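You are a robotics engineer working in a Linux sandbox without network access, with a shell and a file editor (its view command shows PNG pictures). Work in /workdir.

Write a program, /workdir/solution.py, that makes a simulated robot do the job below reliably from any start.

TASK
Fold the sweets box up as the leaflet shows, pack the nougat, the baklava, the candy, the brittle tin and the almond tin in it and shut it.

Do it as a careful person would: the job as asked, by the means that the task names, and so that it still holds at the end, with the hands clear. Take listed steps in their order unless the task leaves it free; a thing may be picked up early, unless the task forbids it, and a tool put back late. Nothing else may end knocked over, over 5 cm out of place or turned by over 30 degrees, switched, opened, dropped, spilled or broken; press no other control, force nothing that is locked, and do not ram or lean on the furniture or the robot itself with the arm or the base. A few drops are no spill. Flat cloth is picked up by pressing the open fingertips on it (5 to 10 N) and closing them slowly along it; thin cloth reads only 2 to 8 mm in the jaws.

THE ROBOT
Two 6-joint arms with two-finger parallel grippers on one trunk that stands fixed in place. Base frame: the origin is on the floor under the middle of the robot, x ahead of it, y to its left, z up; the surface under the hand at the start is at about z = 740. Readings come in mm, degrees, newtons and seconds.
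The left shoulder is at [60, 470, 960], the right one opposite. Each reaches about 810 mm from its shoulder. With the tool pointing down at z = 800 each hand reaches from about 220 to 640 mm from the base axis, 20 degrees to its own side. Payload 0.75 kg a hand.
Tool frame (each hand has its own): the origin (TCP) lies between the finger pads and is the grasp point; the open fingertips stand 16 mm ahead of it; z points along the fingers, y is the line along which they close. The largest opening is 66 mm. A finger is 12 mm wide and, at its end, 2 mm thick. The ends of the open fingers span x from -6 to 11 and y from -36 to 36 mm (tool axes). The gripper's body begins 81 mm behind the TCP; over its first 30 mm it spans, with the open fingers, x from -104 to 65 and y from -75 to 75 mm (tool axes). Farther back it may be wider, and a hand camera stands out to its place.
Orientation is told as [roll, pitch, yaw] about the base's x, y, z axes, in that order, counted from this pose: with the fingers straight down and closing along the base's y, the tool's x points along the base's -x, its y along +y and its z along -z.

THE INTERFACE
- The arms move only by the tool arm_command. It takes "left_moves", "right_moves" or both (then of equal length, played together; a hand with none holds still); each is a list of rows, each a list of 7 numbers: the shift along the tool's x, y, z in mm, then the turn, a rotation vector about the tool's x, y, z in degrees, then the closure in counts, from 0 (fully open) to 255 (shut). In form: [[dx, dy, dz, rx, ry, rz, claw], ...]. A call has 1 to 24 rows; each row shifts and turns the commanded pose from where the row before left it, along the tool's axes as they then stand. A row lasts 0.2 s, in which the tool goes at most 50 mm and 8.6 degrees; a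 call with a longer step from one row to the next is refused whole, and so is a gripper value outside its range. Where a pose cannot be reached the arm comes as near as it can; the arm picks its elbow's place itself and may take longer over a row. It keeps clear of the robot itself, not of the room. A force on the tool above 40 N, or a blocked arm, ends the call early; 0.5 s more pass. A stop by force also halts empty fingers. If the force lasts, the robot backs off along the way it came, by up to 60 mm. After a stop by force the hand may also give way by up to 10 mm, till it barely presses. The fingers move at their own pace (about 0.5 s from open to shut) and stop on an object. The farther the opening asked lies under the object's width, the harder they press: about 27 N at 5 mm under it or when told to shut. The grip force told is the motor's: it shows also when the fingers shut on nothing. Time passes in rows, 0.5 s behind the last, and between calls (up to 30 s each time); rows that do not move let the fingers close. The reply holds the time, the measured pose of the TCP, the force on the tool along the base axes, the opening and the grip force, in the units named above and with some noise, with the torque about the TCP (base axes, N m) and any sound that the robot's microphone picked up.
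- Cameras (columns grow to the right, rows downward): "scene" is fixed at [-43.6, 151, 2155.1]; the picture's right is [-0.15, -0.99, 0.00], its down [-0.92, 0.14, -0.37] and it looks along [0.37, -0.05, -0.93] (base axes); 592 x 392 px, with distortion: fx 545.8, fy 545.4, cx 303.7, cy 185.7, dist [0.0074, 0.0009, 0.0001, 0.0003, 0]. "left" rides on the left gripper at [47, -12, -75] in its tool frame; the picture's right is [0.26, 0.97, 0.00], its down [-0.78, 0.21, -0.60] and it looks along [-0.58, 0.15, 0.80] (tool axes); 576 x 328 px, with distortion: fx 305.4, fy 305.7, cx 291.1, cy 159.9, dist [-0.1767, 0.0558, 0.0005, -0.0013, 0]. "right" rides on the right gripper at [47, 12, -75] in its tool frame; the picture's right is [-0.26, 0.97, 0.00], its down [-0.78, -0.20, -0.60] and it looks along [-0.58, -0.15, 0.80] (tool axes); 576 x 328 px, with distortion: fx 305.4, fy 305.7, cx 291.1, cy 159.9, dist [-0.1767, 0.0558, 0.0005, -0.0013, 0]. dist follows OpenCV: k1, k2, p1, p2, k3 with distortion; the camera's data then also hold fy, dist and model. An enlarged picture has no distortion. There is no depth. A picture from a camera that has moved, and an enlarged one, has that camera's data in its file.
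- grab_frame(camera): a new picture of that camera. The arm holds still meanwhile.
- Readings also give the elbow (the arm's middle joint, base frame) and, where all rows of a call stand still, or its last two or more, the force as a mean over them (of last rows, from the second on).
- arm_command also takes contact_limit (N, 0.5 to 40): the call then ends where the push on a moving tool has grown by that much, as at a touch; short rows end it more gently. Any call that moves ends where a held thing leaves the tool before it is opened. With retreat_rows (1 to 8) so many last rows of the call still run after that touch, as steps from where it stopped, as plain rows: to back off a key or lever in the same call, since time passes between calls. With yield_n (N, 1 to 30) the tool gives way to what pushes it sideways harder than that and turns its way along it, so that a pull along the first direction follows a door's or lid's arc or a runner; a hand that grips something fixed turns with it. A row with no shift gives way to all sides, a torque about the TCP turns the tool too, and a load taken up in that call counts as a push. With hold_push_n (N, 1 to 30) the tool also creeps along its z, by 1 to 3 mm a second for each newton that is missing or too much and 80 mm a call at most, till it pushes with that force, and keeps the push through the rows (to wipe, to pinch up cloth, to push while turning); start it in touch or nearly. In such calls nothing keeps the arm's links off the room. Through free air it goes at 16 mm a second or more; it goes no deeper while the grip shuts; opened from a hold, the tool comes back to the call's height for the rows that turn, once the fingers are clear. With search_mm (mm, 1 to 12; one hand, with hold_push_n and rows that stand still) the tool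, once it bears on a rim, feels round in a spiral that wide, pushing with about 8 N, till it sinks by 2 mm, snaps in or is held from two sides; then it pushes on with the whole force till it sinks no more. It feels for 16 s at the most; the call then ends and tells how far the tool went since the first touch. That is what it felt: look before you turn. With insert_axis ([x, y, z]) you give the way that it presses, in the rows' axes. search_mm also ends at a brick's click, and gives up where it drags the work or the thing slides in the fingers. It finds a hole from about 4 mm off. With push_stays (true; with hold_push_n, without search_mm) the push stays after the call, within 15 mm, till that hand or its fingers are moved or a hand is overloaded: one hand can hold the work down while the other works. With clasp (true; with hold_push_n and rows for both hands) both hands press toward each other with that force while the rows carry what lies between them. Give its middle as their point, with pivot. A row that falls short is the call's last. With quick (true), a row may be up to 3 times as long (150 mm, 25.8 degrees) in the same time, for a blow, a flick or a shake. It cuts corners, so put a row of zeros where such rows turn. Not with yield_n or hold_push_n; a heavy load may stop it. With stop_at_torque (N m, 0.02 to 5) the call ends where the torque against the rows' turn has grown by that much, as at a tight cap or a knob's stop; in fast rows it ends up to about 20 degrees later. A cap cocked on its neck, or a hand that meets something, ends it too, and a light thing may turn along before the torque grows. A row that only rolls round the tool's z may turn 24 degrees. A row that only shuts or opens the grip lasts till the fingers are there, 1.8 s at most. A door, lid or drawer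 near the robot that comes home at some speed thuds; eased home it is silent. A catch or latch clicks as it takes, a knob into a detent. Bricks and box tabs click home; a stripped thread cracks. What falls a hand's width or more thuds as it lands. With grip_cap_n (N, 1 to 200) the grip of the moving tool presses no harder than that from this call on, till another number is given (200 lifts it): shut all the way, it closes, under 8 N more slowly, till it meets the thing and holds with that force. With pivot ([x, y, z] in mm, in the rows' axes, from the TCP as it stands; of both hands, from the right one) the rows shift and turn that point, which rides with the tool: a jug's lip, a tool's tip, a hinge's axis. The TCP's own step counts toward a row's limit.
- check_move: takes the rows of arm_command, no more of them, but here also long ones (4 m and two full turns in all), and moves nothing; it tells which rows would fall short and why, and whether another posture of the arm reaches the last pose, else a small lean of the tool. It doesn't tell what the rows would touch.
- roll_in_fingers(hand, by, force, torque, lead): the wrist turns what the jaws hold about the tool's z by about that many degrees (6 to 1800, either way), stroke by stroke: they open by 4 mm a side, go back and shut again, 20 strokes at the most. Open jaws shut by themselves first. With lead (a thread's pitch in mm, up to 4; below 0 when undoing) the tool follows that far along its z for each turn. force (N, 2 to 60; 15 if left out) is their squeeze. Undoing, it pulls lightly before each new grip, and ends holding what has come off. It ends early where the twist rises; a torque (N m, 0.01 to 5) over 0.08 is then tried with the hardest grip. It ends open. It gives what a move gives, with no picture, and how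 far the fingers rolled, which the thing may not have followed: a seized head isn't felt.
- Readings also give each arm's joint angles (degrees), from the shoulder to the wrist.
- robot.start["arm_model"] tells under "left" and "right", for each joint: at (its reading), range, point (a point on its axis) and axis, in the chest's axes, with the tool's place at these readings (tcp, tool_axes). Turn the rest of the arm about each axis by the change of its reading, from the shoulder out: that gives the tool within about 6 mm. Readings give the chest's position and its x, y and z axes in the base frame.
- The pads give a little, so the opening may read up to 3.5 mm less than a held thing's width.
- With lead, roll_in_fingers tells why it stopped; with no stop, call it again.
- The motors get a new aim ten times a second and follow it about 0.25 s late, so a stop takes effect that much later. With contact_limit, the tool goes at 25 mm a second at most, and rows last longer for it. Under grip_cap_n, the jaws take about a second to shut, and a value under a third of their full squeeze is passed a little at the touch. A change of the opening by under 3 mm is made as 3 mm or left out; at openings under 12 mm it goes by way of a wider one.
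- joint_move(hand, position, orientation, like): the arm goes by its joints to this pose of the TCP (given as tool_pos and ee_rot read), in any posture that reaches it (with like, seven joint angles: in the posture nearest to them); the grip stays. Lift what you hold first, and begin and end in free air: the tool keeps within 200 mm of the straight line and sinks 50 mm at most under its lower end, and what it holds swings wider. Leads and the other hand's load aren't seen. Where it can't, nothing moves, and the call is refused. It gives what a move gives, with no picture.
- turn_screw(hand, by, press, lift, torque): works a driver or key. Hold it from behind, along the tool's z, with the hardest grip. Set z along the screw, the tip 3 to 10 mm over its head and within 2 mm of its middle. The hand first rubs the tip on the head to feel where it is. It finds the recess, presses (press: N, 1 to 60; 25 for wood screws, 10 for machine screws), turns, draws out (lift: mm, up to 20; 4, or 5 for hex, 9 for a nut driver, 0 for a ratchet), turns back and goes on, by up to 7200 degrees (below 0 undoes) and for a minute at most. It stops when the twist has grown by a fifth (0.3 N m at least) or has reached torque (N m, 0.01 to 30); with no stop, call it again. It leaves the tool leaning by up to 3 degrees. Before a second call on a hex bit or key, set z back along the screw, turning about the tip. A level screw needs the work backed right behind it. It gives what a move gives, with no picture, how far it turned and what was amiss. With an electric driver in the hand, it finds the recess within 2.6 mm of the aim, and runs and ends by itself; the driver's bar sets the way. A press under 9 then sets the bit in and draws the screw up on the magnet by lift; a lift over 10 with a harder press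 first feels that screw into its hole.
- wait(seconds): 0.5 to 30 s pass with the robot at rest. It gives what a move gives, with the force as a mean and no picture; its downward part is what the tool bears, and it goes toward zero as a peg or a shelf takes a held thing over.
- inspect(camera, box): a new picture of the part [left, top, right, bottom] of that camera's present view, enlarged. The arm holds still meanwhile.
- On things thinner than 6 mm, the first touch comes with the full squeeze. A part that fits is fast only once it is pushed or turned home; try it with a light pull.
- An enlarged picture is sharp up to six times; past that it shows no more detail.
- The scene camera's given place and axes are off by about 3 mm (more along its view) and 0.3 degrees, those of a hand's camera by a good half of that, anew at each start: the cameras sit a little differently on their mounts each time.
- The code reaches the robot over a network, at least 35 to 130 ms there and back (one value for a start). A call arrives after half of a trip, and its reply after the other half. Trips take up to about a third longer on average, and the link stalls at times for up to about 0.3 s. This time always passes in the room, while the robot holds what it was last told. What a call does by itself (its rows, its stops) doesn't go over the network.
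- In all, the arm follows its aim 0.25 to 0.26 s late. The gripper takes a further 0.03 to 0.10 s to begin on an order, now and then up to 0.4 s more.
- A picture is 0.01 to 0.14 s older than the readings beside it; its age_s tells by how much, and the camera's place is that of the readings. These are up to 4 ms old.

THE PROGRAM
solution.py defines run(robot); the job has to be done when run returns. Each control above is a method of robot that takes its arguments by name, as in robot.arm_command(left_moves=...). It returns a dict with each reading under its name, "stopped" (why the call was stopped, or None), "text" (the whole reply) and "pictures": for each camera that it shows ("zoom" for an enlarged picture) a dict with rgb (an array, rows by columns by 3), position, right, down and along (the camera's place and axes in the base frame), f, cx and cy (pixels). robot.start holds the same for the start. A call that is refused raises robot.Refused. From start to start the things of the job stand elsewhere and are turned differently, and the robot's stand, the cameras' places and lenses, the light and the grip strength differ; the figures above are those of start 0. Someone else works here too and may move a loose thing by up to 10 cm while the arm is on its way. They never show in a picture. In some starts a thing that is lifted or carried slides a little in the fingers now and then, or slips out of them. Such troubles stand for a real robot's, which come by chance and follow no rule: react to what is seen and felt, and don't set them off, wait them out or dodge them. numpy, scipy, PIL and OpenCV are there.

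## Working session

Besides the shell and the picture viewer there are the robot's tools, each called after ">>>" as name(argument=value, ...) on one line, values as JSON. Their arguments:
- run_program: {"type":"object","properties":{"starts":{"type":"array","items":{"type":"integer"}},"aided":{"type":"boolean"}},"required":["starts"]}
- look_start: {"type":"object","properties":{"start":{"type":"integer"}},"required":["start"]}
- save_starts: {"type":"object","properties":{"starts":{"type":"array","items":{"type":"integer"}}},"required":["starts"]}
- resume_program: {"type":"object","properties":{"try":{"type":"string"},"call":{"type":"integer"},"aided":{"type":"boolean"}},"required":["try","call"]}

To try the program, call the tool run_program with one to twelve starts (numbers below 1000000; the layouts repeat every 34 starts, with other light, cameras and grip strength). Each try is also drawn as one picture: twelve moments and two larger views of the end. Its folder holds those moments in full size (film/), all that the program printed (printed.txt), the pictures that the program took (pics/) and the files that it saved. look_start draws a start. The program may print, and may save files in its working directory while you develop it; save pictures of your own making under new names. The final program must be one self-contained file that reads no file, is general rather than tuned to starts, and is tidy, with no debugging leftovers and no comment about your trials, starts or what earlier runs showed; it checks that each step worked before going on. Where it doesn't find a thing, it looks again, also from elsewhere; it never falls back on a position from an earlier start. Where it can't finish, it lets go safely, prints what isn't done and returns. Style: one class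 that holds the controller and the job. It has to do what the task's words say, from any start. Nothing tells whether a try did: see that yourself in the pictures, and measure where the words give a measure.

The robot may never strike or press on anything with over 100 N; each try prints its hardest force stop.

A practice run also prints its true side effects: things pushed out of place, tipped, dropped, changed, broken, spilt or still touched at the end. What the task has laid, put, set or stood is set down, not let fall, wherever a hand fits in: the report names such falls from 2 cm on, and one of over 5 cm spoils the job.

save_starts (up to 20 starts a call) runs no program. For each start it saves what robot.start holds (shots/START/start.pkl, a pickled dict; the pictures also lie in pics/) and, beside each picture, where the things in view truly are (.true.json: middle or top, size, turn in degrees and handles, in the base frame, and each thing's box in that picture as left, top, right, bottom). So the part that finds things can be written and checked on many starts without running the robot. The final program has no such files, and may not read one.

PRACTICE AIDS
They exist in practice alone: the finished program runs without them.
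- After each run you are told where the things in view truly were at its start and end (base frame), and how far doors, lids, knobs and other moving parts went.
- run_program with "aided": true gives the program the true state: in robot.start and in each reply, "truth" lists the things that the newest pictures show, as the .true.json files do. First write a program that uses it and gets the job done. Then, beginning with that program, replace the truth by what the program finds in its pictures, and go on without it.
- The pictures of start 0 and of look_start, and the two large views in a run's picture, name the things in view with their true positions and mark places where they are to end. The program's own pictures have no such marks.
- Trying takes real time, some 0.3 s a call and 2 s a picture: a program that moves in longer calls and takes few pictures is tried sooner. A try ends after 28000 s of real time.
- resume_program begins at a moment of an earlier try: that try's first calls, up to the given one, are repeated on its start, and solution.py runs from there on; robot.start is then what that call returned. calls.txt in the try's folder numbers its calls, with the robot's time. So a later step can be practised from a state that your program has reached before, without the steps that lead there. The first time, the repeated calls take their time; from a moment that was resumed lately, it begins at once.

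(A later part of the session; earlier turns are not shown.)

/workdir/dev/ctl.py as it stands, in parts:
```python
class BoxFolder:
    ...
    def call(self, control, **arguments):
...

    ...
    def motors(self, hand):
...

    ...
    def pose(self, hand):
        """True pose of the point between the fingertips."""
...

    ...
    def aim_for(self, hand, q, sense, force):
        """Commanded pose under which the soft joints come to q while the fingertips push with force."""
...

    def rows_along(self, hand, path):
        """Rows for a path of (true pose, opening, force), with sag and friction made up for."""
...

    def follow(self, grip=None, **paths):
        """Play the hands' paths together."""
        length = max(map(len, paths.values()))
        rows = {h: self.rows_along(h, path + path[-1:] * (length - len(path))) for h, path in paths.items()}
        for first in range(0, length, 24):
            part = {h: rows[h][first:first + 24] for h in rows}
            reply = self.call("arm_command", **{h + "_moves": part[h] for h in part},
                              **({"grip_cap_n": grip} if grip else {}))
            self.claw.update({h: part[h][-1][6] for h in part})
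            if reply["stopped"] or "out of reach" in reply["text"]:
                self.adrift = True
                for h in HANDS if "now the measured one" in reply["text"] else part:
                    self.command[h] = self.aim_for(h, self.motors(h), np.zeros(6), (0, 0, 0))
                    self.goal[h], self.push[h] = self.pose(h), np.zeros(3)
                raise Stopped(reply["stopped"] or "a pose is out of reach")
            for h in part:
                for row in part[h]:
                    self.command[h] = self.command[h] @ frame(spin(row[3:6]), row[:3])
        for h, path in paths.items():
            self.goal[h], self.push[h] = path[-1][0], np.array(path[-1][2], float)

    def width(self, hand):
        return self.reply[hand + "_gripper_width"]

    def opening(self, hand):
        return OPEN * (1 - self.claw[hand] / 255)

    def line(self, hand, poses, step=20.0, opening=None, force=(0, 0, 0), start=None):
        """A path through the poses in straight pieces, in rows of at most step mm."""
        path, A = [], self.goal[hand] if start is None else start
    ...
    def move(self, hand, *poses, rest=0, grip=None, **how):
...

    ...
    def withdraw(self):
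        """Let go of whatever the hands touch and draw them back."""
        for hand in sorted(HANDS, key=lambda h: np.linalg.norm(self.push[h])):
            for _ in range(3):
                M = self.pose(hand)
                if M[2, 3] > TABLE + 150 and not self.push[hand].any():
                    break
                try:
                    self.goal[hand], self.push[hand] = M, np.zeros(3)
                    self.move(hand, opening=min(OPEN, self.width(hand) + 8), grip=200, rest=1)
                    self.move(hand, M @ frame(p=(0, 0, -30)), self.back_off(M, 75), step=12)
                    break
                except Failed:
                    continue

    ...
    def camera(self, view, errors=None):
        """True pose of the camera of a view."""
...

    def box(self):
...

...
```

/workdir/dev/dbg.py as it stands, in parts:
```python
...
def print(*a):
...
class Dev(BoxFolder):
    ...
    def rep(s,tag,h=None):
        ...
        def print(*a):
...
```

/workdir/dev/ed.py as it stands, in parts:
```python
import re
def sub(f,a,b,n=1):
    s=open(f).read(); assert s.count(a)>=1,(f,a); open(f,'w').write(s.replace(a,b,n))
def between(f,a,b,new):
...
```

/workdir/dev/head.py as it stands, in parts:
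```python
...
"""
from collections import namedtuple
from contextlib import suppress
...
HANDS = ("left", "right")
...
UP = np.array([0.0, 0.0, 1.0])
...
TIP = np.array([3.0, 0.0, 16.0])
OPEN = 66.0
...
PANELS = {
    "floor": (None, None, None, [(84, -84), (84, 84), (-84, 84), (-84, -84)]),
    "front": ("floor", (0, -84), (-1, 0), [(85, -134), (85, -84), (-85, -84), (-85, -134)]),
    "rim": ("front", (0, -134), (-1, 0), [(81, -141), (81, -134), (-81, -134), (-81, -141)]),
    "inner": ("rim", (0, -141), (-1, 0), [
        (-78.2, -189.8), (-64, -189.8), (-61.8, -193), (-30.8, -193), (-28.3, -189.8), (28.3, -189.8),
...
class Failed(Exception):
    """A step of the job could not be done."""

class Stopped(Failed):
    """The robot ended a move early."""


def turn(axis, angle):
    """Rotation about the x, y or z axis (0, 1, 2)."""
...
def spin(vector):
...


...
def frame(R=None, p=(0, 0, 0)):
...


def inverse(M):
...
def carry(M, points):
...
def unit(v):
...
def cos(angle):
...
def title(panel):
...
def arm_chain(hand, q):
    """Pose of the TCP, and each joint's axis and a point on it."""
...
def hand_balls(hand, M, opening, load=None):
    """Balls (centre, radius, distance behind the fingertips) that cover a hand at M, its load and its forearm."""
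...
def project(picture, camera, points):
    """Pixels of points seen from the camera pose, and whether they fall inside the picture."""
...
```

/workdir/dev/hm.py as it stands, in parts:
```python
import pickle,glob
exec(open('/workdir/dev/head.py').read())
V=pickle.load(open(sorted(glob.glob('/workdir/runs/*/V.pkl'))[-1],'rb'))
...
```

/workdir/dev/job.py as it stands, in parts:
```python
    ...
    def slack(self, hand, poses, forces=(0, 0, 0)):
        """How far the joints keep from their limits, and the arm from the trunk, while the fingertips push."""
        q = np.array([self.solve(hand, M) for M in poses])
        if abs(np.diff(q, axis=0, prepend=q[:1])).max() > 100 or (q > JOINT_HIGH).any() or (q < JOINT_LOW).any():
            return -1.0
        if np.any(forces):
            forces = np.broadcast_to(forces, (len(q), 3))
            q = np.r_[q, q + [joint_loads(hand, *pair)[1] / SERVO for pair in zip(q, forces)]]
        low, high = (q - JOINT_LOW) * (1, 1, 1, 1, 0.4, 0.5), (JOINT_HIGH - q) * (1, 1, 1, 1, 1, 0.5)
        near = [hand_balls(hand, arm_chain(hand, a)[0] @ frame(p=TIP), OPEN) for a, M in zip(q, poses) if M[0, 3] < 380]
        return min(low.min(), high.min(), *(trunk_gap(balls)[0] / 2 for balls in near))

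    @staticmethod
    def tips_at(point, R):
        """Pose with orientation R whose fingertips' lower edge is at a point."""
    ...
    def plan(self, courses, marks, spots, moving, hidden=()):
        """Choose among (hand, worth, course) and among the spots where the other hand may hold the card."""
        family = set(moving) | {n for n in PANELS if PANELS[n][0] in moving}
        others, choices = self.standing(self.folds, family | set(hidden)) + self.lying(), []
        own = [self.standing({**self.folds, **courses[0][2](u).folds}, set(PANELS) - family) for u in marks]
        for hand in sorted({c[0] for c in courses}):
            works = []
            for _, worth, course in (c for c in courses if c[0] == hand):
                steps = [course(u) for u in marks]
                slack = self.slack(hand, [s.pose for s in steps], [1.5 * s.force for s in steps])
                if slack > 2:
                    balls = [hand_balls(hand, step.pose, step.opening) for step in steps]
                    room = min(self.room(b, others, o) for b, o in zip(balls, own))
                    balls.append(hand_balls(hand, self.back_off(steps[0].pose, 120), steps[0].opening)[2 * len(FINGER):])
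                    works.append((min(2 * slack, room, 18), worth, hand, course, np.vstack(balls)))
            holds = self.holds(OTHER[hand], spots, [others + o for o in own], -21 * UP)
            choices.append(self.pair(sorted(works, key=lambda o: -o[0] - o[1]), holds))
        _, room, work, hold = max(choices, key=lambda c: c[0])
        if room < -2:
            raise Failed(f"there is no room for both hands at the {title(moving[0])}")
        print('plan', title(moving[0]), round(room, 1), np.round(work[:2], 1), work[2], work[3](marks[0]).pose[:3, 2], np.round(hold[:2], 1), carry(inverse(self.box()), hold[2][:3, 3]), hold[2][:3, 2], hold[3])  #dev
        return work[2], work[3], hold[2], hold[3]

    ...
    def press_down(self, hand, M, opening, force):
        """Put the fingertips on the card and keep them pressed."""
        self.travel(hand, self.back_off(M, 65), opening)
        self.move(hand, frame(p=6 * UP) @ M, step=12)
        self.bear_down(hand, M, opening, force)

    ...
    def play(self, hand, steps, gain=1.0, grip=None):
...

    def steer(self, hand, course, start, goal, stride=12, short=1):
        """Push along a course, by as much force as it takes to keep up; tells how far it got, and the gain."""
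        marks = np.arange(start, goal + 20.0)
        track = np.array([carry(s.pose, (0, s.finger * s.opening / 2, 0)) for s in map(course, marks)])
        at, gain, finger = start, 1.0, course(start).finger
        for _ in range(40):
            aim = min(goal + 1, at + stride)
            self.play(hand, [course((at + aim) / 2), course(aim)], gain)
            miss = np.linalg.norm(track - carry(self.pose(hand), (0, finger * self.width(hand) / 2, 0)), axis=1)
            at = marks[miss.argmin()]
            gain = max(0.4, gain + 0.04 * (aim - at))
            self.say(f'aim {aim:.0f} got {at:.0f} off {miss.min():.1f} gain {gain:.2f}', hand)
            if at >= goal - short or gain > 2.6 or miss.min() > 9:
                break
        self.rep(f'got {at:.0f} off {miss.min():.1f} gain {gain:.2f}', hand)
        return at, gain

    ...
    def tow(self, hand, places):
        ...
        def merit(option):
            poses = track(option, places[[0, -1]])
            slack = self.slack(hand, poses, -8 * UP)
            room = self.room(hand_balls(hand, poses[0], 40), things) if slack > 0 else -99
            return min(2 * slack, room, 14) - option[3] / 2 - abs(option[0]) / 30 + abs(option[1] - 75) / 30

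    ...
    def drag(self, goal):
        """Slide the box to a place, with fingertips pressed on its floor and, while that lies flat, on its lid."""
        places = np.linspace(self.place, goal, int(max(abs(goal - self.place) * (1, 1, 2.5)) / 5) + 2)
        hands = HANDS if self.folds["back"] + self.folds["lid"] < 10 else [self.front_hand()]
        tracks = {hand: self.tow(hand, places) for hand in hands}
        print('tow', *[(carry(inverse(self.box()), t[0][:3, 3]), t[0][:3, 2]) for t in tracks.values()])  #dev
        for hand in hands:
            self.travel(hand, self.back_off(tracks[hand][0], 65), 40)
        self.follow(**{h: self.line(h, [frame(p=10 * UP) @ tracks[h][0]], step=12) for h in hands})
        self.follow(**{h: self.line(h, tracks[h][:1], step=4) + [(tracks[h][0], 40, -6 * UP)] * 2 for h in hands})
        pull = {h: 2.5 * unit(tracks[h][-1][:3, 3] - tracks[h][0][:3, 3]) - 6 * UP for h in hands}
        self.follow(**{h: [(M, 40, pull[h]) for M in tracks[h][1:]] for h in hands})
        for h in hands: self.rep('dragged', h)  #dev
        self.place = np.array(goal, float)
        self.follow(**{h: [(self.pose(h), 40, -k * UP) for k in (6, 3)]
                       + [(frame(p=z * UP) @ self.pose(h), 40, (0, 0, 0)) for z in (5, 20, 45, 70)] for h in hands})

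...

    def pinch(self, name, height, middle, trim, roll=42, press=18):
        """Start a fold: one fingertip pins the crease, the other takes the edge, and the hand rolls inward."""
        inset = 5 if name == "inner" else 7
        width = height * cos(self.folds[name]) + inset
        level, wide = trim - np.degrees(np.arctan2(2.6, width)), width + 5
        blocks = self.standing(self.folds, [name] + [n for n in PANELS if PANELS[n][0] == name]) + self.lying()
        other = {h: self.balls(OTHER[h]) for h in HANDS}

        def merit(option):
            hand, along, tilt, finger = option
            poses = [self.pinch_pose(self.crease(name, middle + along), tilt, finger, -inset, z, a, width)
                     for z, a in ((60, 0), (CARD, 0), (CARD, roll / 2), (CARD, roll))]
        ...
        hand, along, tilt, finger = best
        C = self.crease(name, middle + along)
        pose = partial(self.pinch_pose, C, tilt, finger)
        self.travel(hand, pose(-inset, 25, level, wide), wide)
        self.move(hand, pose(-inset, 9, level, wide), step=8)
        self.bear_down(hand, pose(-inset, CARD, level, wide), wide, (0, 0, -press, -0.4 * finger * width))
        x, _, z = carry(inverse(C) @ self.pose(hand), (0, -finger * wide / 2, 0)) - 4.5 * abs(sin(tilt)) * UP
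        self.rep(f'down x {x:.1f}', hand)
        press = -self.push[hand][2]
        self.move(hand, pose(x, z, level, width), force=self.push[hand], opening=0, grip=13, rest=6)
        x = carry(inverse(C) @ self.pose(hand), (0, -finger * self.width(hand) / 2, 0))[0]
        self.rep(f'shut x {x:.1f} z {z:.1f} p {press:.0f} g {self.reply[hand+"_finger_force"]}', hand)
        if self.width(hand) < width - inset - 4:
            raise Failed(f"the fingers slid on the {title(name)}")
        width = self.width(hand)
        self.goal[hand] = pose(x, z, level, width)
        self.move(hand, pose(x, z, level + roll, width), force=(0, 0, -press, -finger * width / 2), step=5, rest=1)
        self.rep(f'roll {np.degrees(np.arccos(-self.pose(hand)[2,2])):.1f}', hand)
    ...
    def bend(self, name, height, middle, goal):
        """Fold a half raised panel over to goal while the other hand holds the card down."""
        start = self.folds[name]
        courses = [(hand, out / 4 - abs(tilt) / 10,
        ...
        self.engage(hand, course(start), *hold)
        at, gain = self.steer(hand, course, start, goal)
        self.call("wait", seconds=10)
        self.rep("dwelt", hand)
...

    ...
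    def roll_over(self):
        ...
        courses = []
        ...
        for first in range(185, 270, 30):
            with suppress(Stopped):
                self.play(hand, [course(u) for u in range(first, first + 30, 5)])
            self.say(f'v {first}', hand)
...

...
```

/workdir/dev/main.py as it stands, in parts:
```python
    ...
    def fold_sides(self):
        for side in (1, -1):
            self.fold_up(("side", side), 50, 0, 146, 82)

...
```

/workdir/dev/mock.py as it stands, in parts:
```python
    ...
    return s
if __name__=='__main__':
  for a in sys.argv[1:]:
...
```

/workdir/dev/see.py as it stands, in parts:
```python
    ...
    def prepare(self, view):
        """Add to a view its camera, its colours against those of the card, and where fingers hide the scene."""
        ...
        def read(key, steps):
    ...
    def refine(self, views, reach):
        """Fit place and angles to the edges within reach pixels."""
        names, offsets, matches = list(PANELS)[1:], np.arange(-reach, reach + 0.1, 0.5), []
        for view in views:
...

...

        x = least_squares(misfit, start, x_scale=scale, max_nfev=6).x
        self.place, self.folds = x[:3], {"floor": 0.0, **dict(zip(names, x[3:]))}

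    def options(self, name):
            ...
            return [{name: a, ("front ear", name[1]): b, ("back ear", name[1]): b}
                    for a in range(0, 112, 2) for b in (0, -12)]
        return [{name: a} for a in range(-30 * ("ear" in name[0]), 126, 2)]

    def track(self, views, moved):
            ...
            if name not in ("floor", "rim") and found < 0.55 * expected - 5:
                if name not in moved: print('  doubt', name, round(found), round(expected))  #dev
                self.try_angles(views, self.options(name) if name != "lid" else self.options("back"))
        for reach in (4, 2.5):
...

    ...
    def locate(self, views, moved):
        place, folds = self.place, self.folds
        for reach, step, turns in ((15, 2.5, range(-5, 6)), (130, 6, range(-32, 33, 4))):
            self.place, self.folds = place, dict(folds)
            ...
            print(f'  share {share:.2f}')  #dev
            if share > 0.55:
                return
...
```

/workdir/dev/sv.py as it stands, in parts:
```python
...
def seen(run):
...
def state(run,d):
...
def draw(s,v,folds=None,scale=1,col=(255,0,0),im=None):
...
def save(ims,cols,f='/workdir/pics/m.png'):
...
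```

View /workdir/runs/053_start18/film.png

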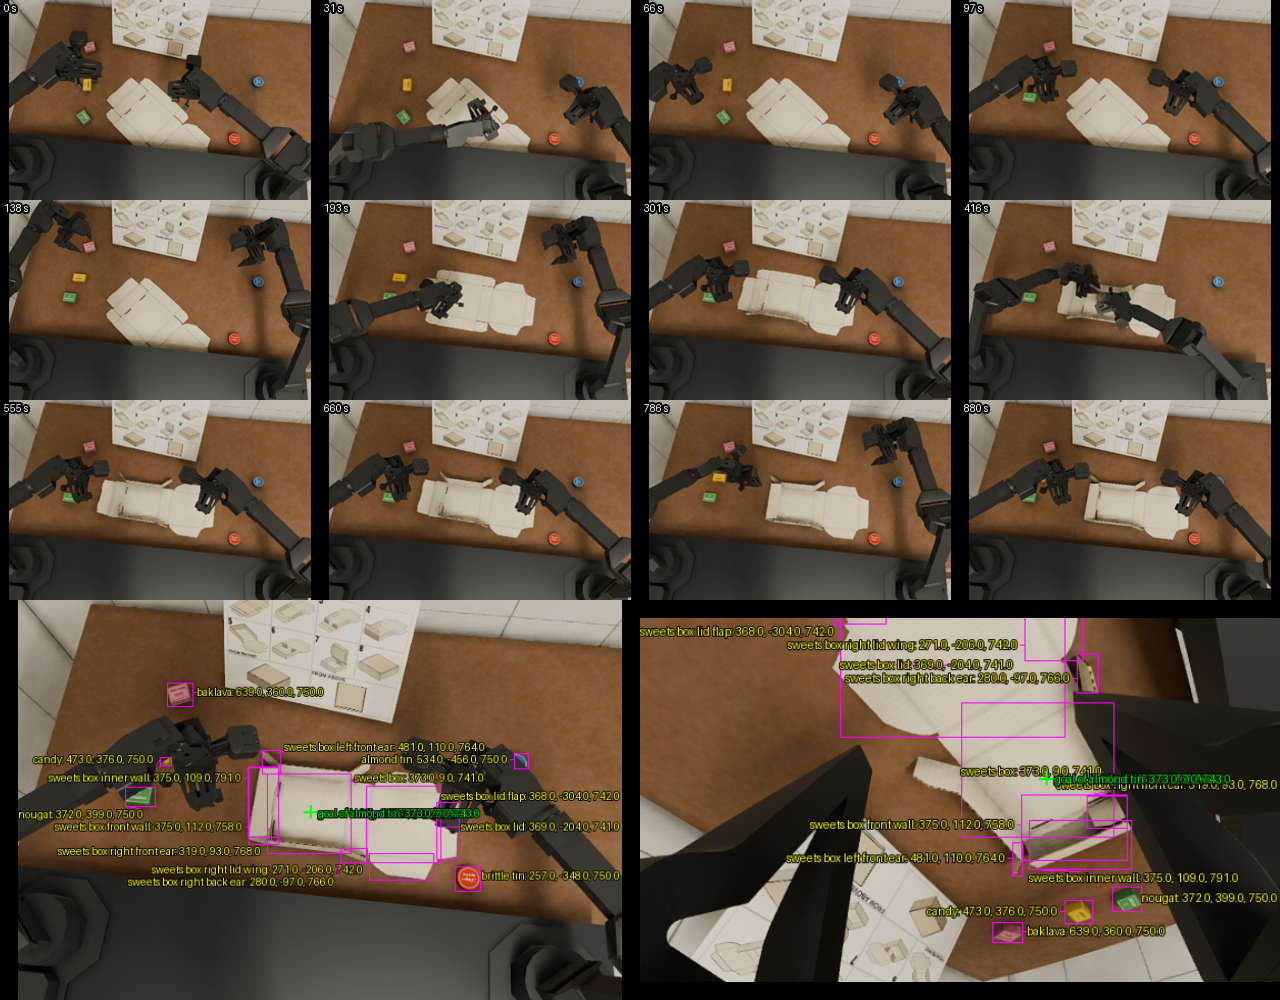

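```bash
cd /workdir; cat > /tmp/p.py <<'E'
exec(open('dev/ed.py').read())
between('dev/ctl.py','    def follow(self','    def width(self','''    def follow(self, grip=None, **paths):
        """Play the hands' paths together; a stop because the card gave way between the fingers is passed over."""
        length = max(map(len, paths.values()))
        paths = {h: path + path[-1:] * (length - len(path)) for h, path in paths.items()}
        rows = {h: self.rows_along(h, path) for h, path in paths.items()}
        for first in range(0, length, 24):
            part = {h: rows[h][first:first + 24] for h in rows}
            reply = self.call("arm_command", **{h + "_moves": part[h] for h in part},
                              **({"grip_cap_n": grip} if grip else {}))
            self.claw.update({h: part[h][-1][6] for h in part})
            if reply["stopped"] or "out of reach" in reply["text"]:
                staying = {h: [(self.goal[h], self.opening(h), self.push[h])] * 2 for h in HANDS}
                self.adrift = True
                for h in HANDS if "now the measured one" in reply["text"] else part:
                    self.command[h] = self.aim_for(h, self.motors(h), np.zeros(6), (0, 0, 0))
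                    self.goal[h], self.push[h] = self.pose(h), np.zeros(3)
                slip = re.search(r"row (\\d+).*left the tool", reply["stopped"] or "")
                if not slip:
                    raise Stopped(reply["stopped"] or "a pose is out of reach")
                print('  resumed', self.ncall)  #dev
                done = min(first + int(slip[1]), length - 1)
                return self.follow(**{**staying, **{h: path[done:] for h, path in paths.items()}})
            for h in part:
                for row in part[h]:
                    self.command[h] = self.command[h] @ frame(spin(row[3:6]), row[:3])
        for h, path in paths.items():
            self.goal[h], self.push[h] = path[-1][0], np.array(path[-1][2], float)

''')
sub('dev/head.py','from collections import','import re\nfrom collections import')
sub('dev/head.py','''class Stopped(Failed):
    """The robot ended a move early."""


''','')
sub('dev/ctl.py','raise Stopped(','raise Failed(')
sub('dev/job.py','''            with suppress(Stopped):
                self.play(''','''            self.play(''')
sub('dev/job.py','''                with suppress(Stopped):
                    self.move(''','''                self.move(''')
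sub('dev/ctl.py','opening=min(OPEN, self.width(hand) + 8), grip=200, rest=1)','opening=min(OPEN, self.width(hand) + 30), grip=200, rest=2)')
sub('dev/job.py','''        near = [hand_balls(hand, arm_chain(hand, a)[0] @ frame(p=TIP), OPEN) for a, M in zip(q, poses) if M[0, 3] < 380]''',
'''        tips = [arm_chain(hand, a)[0] @ frame(p=TIP) for a in q]
        near = [hand_balls(hand, M, OPEN) for M in tips if M[0, 3] < 380]''')
s=open('dev/job.py').read().replace('40, -6 * UP)] * 2','40, -10 * UP)] * 2').replace('pull = {h: 2.5 * unit(tracks[h][-1][:3, 3] - tracks[h][0][:3, 3]) - 6 * UP','pull = {h: 4 * unit(tracks[h][-1][:3, 3] - tracks[h][0][:3, 3]) - 10 * UP').replace('for k in (6, 3)]','for k in (8, 4)]').replace('self.slack(hand, poses, -8 * UP)','self.slack(hand, poses, -11 * UP)');open('dev/job.py','w').write(s)
# pinch
sub('dev/job.py','press=18):','press=21, inset=4):')
sub('dev/job.py','        inset = 5 if name == "inner" else 7\n','')
between('dev/job.py','        press = -self.push[hand][2]\n','    @staticmethod\n    def bend_step','''        force = self.push[hand][2] * UP - 5 * C[:3, 0]
        self.move(hand, pose(x, z, level, width), force=(*force, -finger * width / 2), opening=height - 12, grip=16, rest=4)
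        width = self.width(hand)
        x = carry(inverse(C) @ self.pose(hand), (0, -finger * width / 2, 0))[0]
        self.rep(f'shut x {x:.1f} z {z:.1f} p {-force[2]:.0f} g {self.reply[hand+"_finger_force"]}', hand)
        if width < height * cos(self.folds[name]) - 4:
            raise Failed(f"the fingers slid on the {title(name)}")
        self.goal[hand] = pose(x, z, level, width)
        self.move(hand, pose(x, z, level + roll, width), force=(*force, -finger * width / 2), step=6, rest=1)
        self.rep(f'roll {np.degrees(np.arccos(-self.pose(hand)[2,2])):.1f}', hand)
        if self.width(hand) > height - 9:
            self.call("wait", seconds=7)
            self.folds[name] = 25.0
        x = carry(inverse(C) @ self.pose(hand), (0, -finger * self.width(hand) / 2, 0))[0]
        self.move(hand, pose(x, z, level + roll - 7, OPEN), force=(0, 0, -press / 3, -finger * OPEN / 2),
                  opening=OPEN, rest=1)
        self.move(hand, *(pose(x - 2, z + up, level + roll / 3, OPEN) for up in (6, 60)), grip=200)

''')
sub('dev/job.py','stride=12, short=1):','stride=12, short=1, stop=np.inf):')
sub('dev/job.py','gain > 2.6 or','gain > (1.5 if at > stop else 2.6) or')
sub('dev/job.py','''        at, gain = self.steer(hand, course, start, goal)
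''','''        at, gain = self.steer(hand, course, start, goal, stop=124 if name[0] == "side" else np.inf)
''')
sub('dev/main.py','50, 0, 146, 82','50, 0, 140, 80')
# vision
sub('dev/see.py','names, offsets, matches = list(PANELS)[1:], np.arange(-reach, reach + 0.1, 0.5), []','''names = [name for name in list(PANELS)[1:] if self.folds[name] or self.folds[PANELS[name][0]]]
        offsets, matches = np.arange(-reach, reach + 0.1, 0.5), []''')
sub('dev/see.py','{"floor": 0.0, **dict(zip(names, x[3:]))}','{**self.folds, **dict(zip(names, x[3:]))}')
sub('dev/see.py','for b in (0, -12)]','for b in (0, -12, -24)]')
sub('dev/see.py','''        return [{name: a} for a in range(-30 *''','''        if name == "inner" and self.folds["front"] > 20:
            return [{"rim": a, "inner": b} for a in range(0, 96, 8) for b in range(0, 140, 4)]
        return [{name: a} for a in range(-64 *''')
sub('dev/see.py','share > 0.55','share > 0.45')
sub('dev/see.py','range(-32, 33, 4)','range(-44, 45, 4)')
sub('dev/see.py',"if name not in moved: print('  doubt', name, round(found), round(expected))  #dev\n                ","")
E
python3 /tmp/p.py; ./mk.sh; cat > dev/vt.py <<'E'
exec(open('/workdir/dev/sv.py').read())
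nm=lambda k:k if isinstance(k,str) else k[0].replace('front ','f').replace('back ','b')+'+-'[k[1]<0]
def test(run,show=(),only=None,crop=True):
    prev=None;ims=[];out=[]
    for i,d in enumerate(seen(run)):
        if d['kind']!='box': continue
        s=state(run,d);s.place,s.folds=d['before'][0].copy(),dict(d['before'][1])
        if prev:
            for k in s.folds:
                if s.folds[k]==prev[1][k]: s.folds[k]=prev[0][k]
        if only and i not in only: continue
        t=time.time();views=[s.prepare(v) for v in d['views']];L=[]
        globals()['print']=lambda *a:L.append(a[0].split()[-1])
        try: s.locate(views,d['moved'])
        except Failed: L.append('LOST')
        globals()['print']=_print
        prev=(dict(s.folds),d['mine'][1]);bad=' '.join(f"{nm(k)}={v:.0f}({d['folds'][k]:.0f})" for k,v in s.folds.items() if k in d['known'] and abs(v-d['folds'][k])>2.5)
        out.append(f"{i}:{'/'.join(L)}"+(f" [{bad}]" if bad else ''))
        if i in show:
            for v in views:
                im=draw(s,v,scale=2);px=project(v,s.camera(v),carry(s.box(),(0,0,0)))[0]*2;x,y=np.int32(np.clip(px-(300,200),0,(1152-600,650-400)));ims.append(im[y:y+400,x:x+600] if crop else draw(s,v))
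    if ims: save(ims,2)
    print(run,*out)
if __name__=='__main__':
    for a in sys.argv[1:]:
        r,*sh=a.split(',');test(r,show=list(map(int,sh)),crop=False)
E
(python3 dev/vt.py 053_start7 053_start14 053_start18 > /tmp/o0.txt 2>&1 &); python3 dev/vt.py 053_start11 053_start0,16; sleep 15; cat /tmp/o0.txt
```

```text
053_start11 2:0.80 4:0.82 5:0.80 6:0.79 7:0.78 8:0.72 9:0.72 10:0.72 [fear-=0(-26) bear-=-2(-26)] 11:0.74 [fear-=0(-26) bear-=-2(-26)] 12:0.72 [fear-=-0(-26) bear-=-2(-26)] 13:0.69 14:0.70 15:0.07/0.20/LOST [front=88(51) rim=-0(25) inner=-0(72) back=96(-3) lid=22(-10) side+=91(79) fear+=86(-43) fear-=81(85)]
053_start0 2:0.85 4:0.42/0.87 5:0.84 6:0.84 7:0.81 8:0.82 9:0.81 10:0.74 11:0.77 12:0.73 13:0.71 14:0.72 15:0.73 16:0.74 17:0.56 [front=93(90) rim=16(78) inner=117(101) fear-=84(90)]
```

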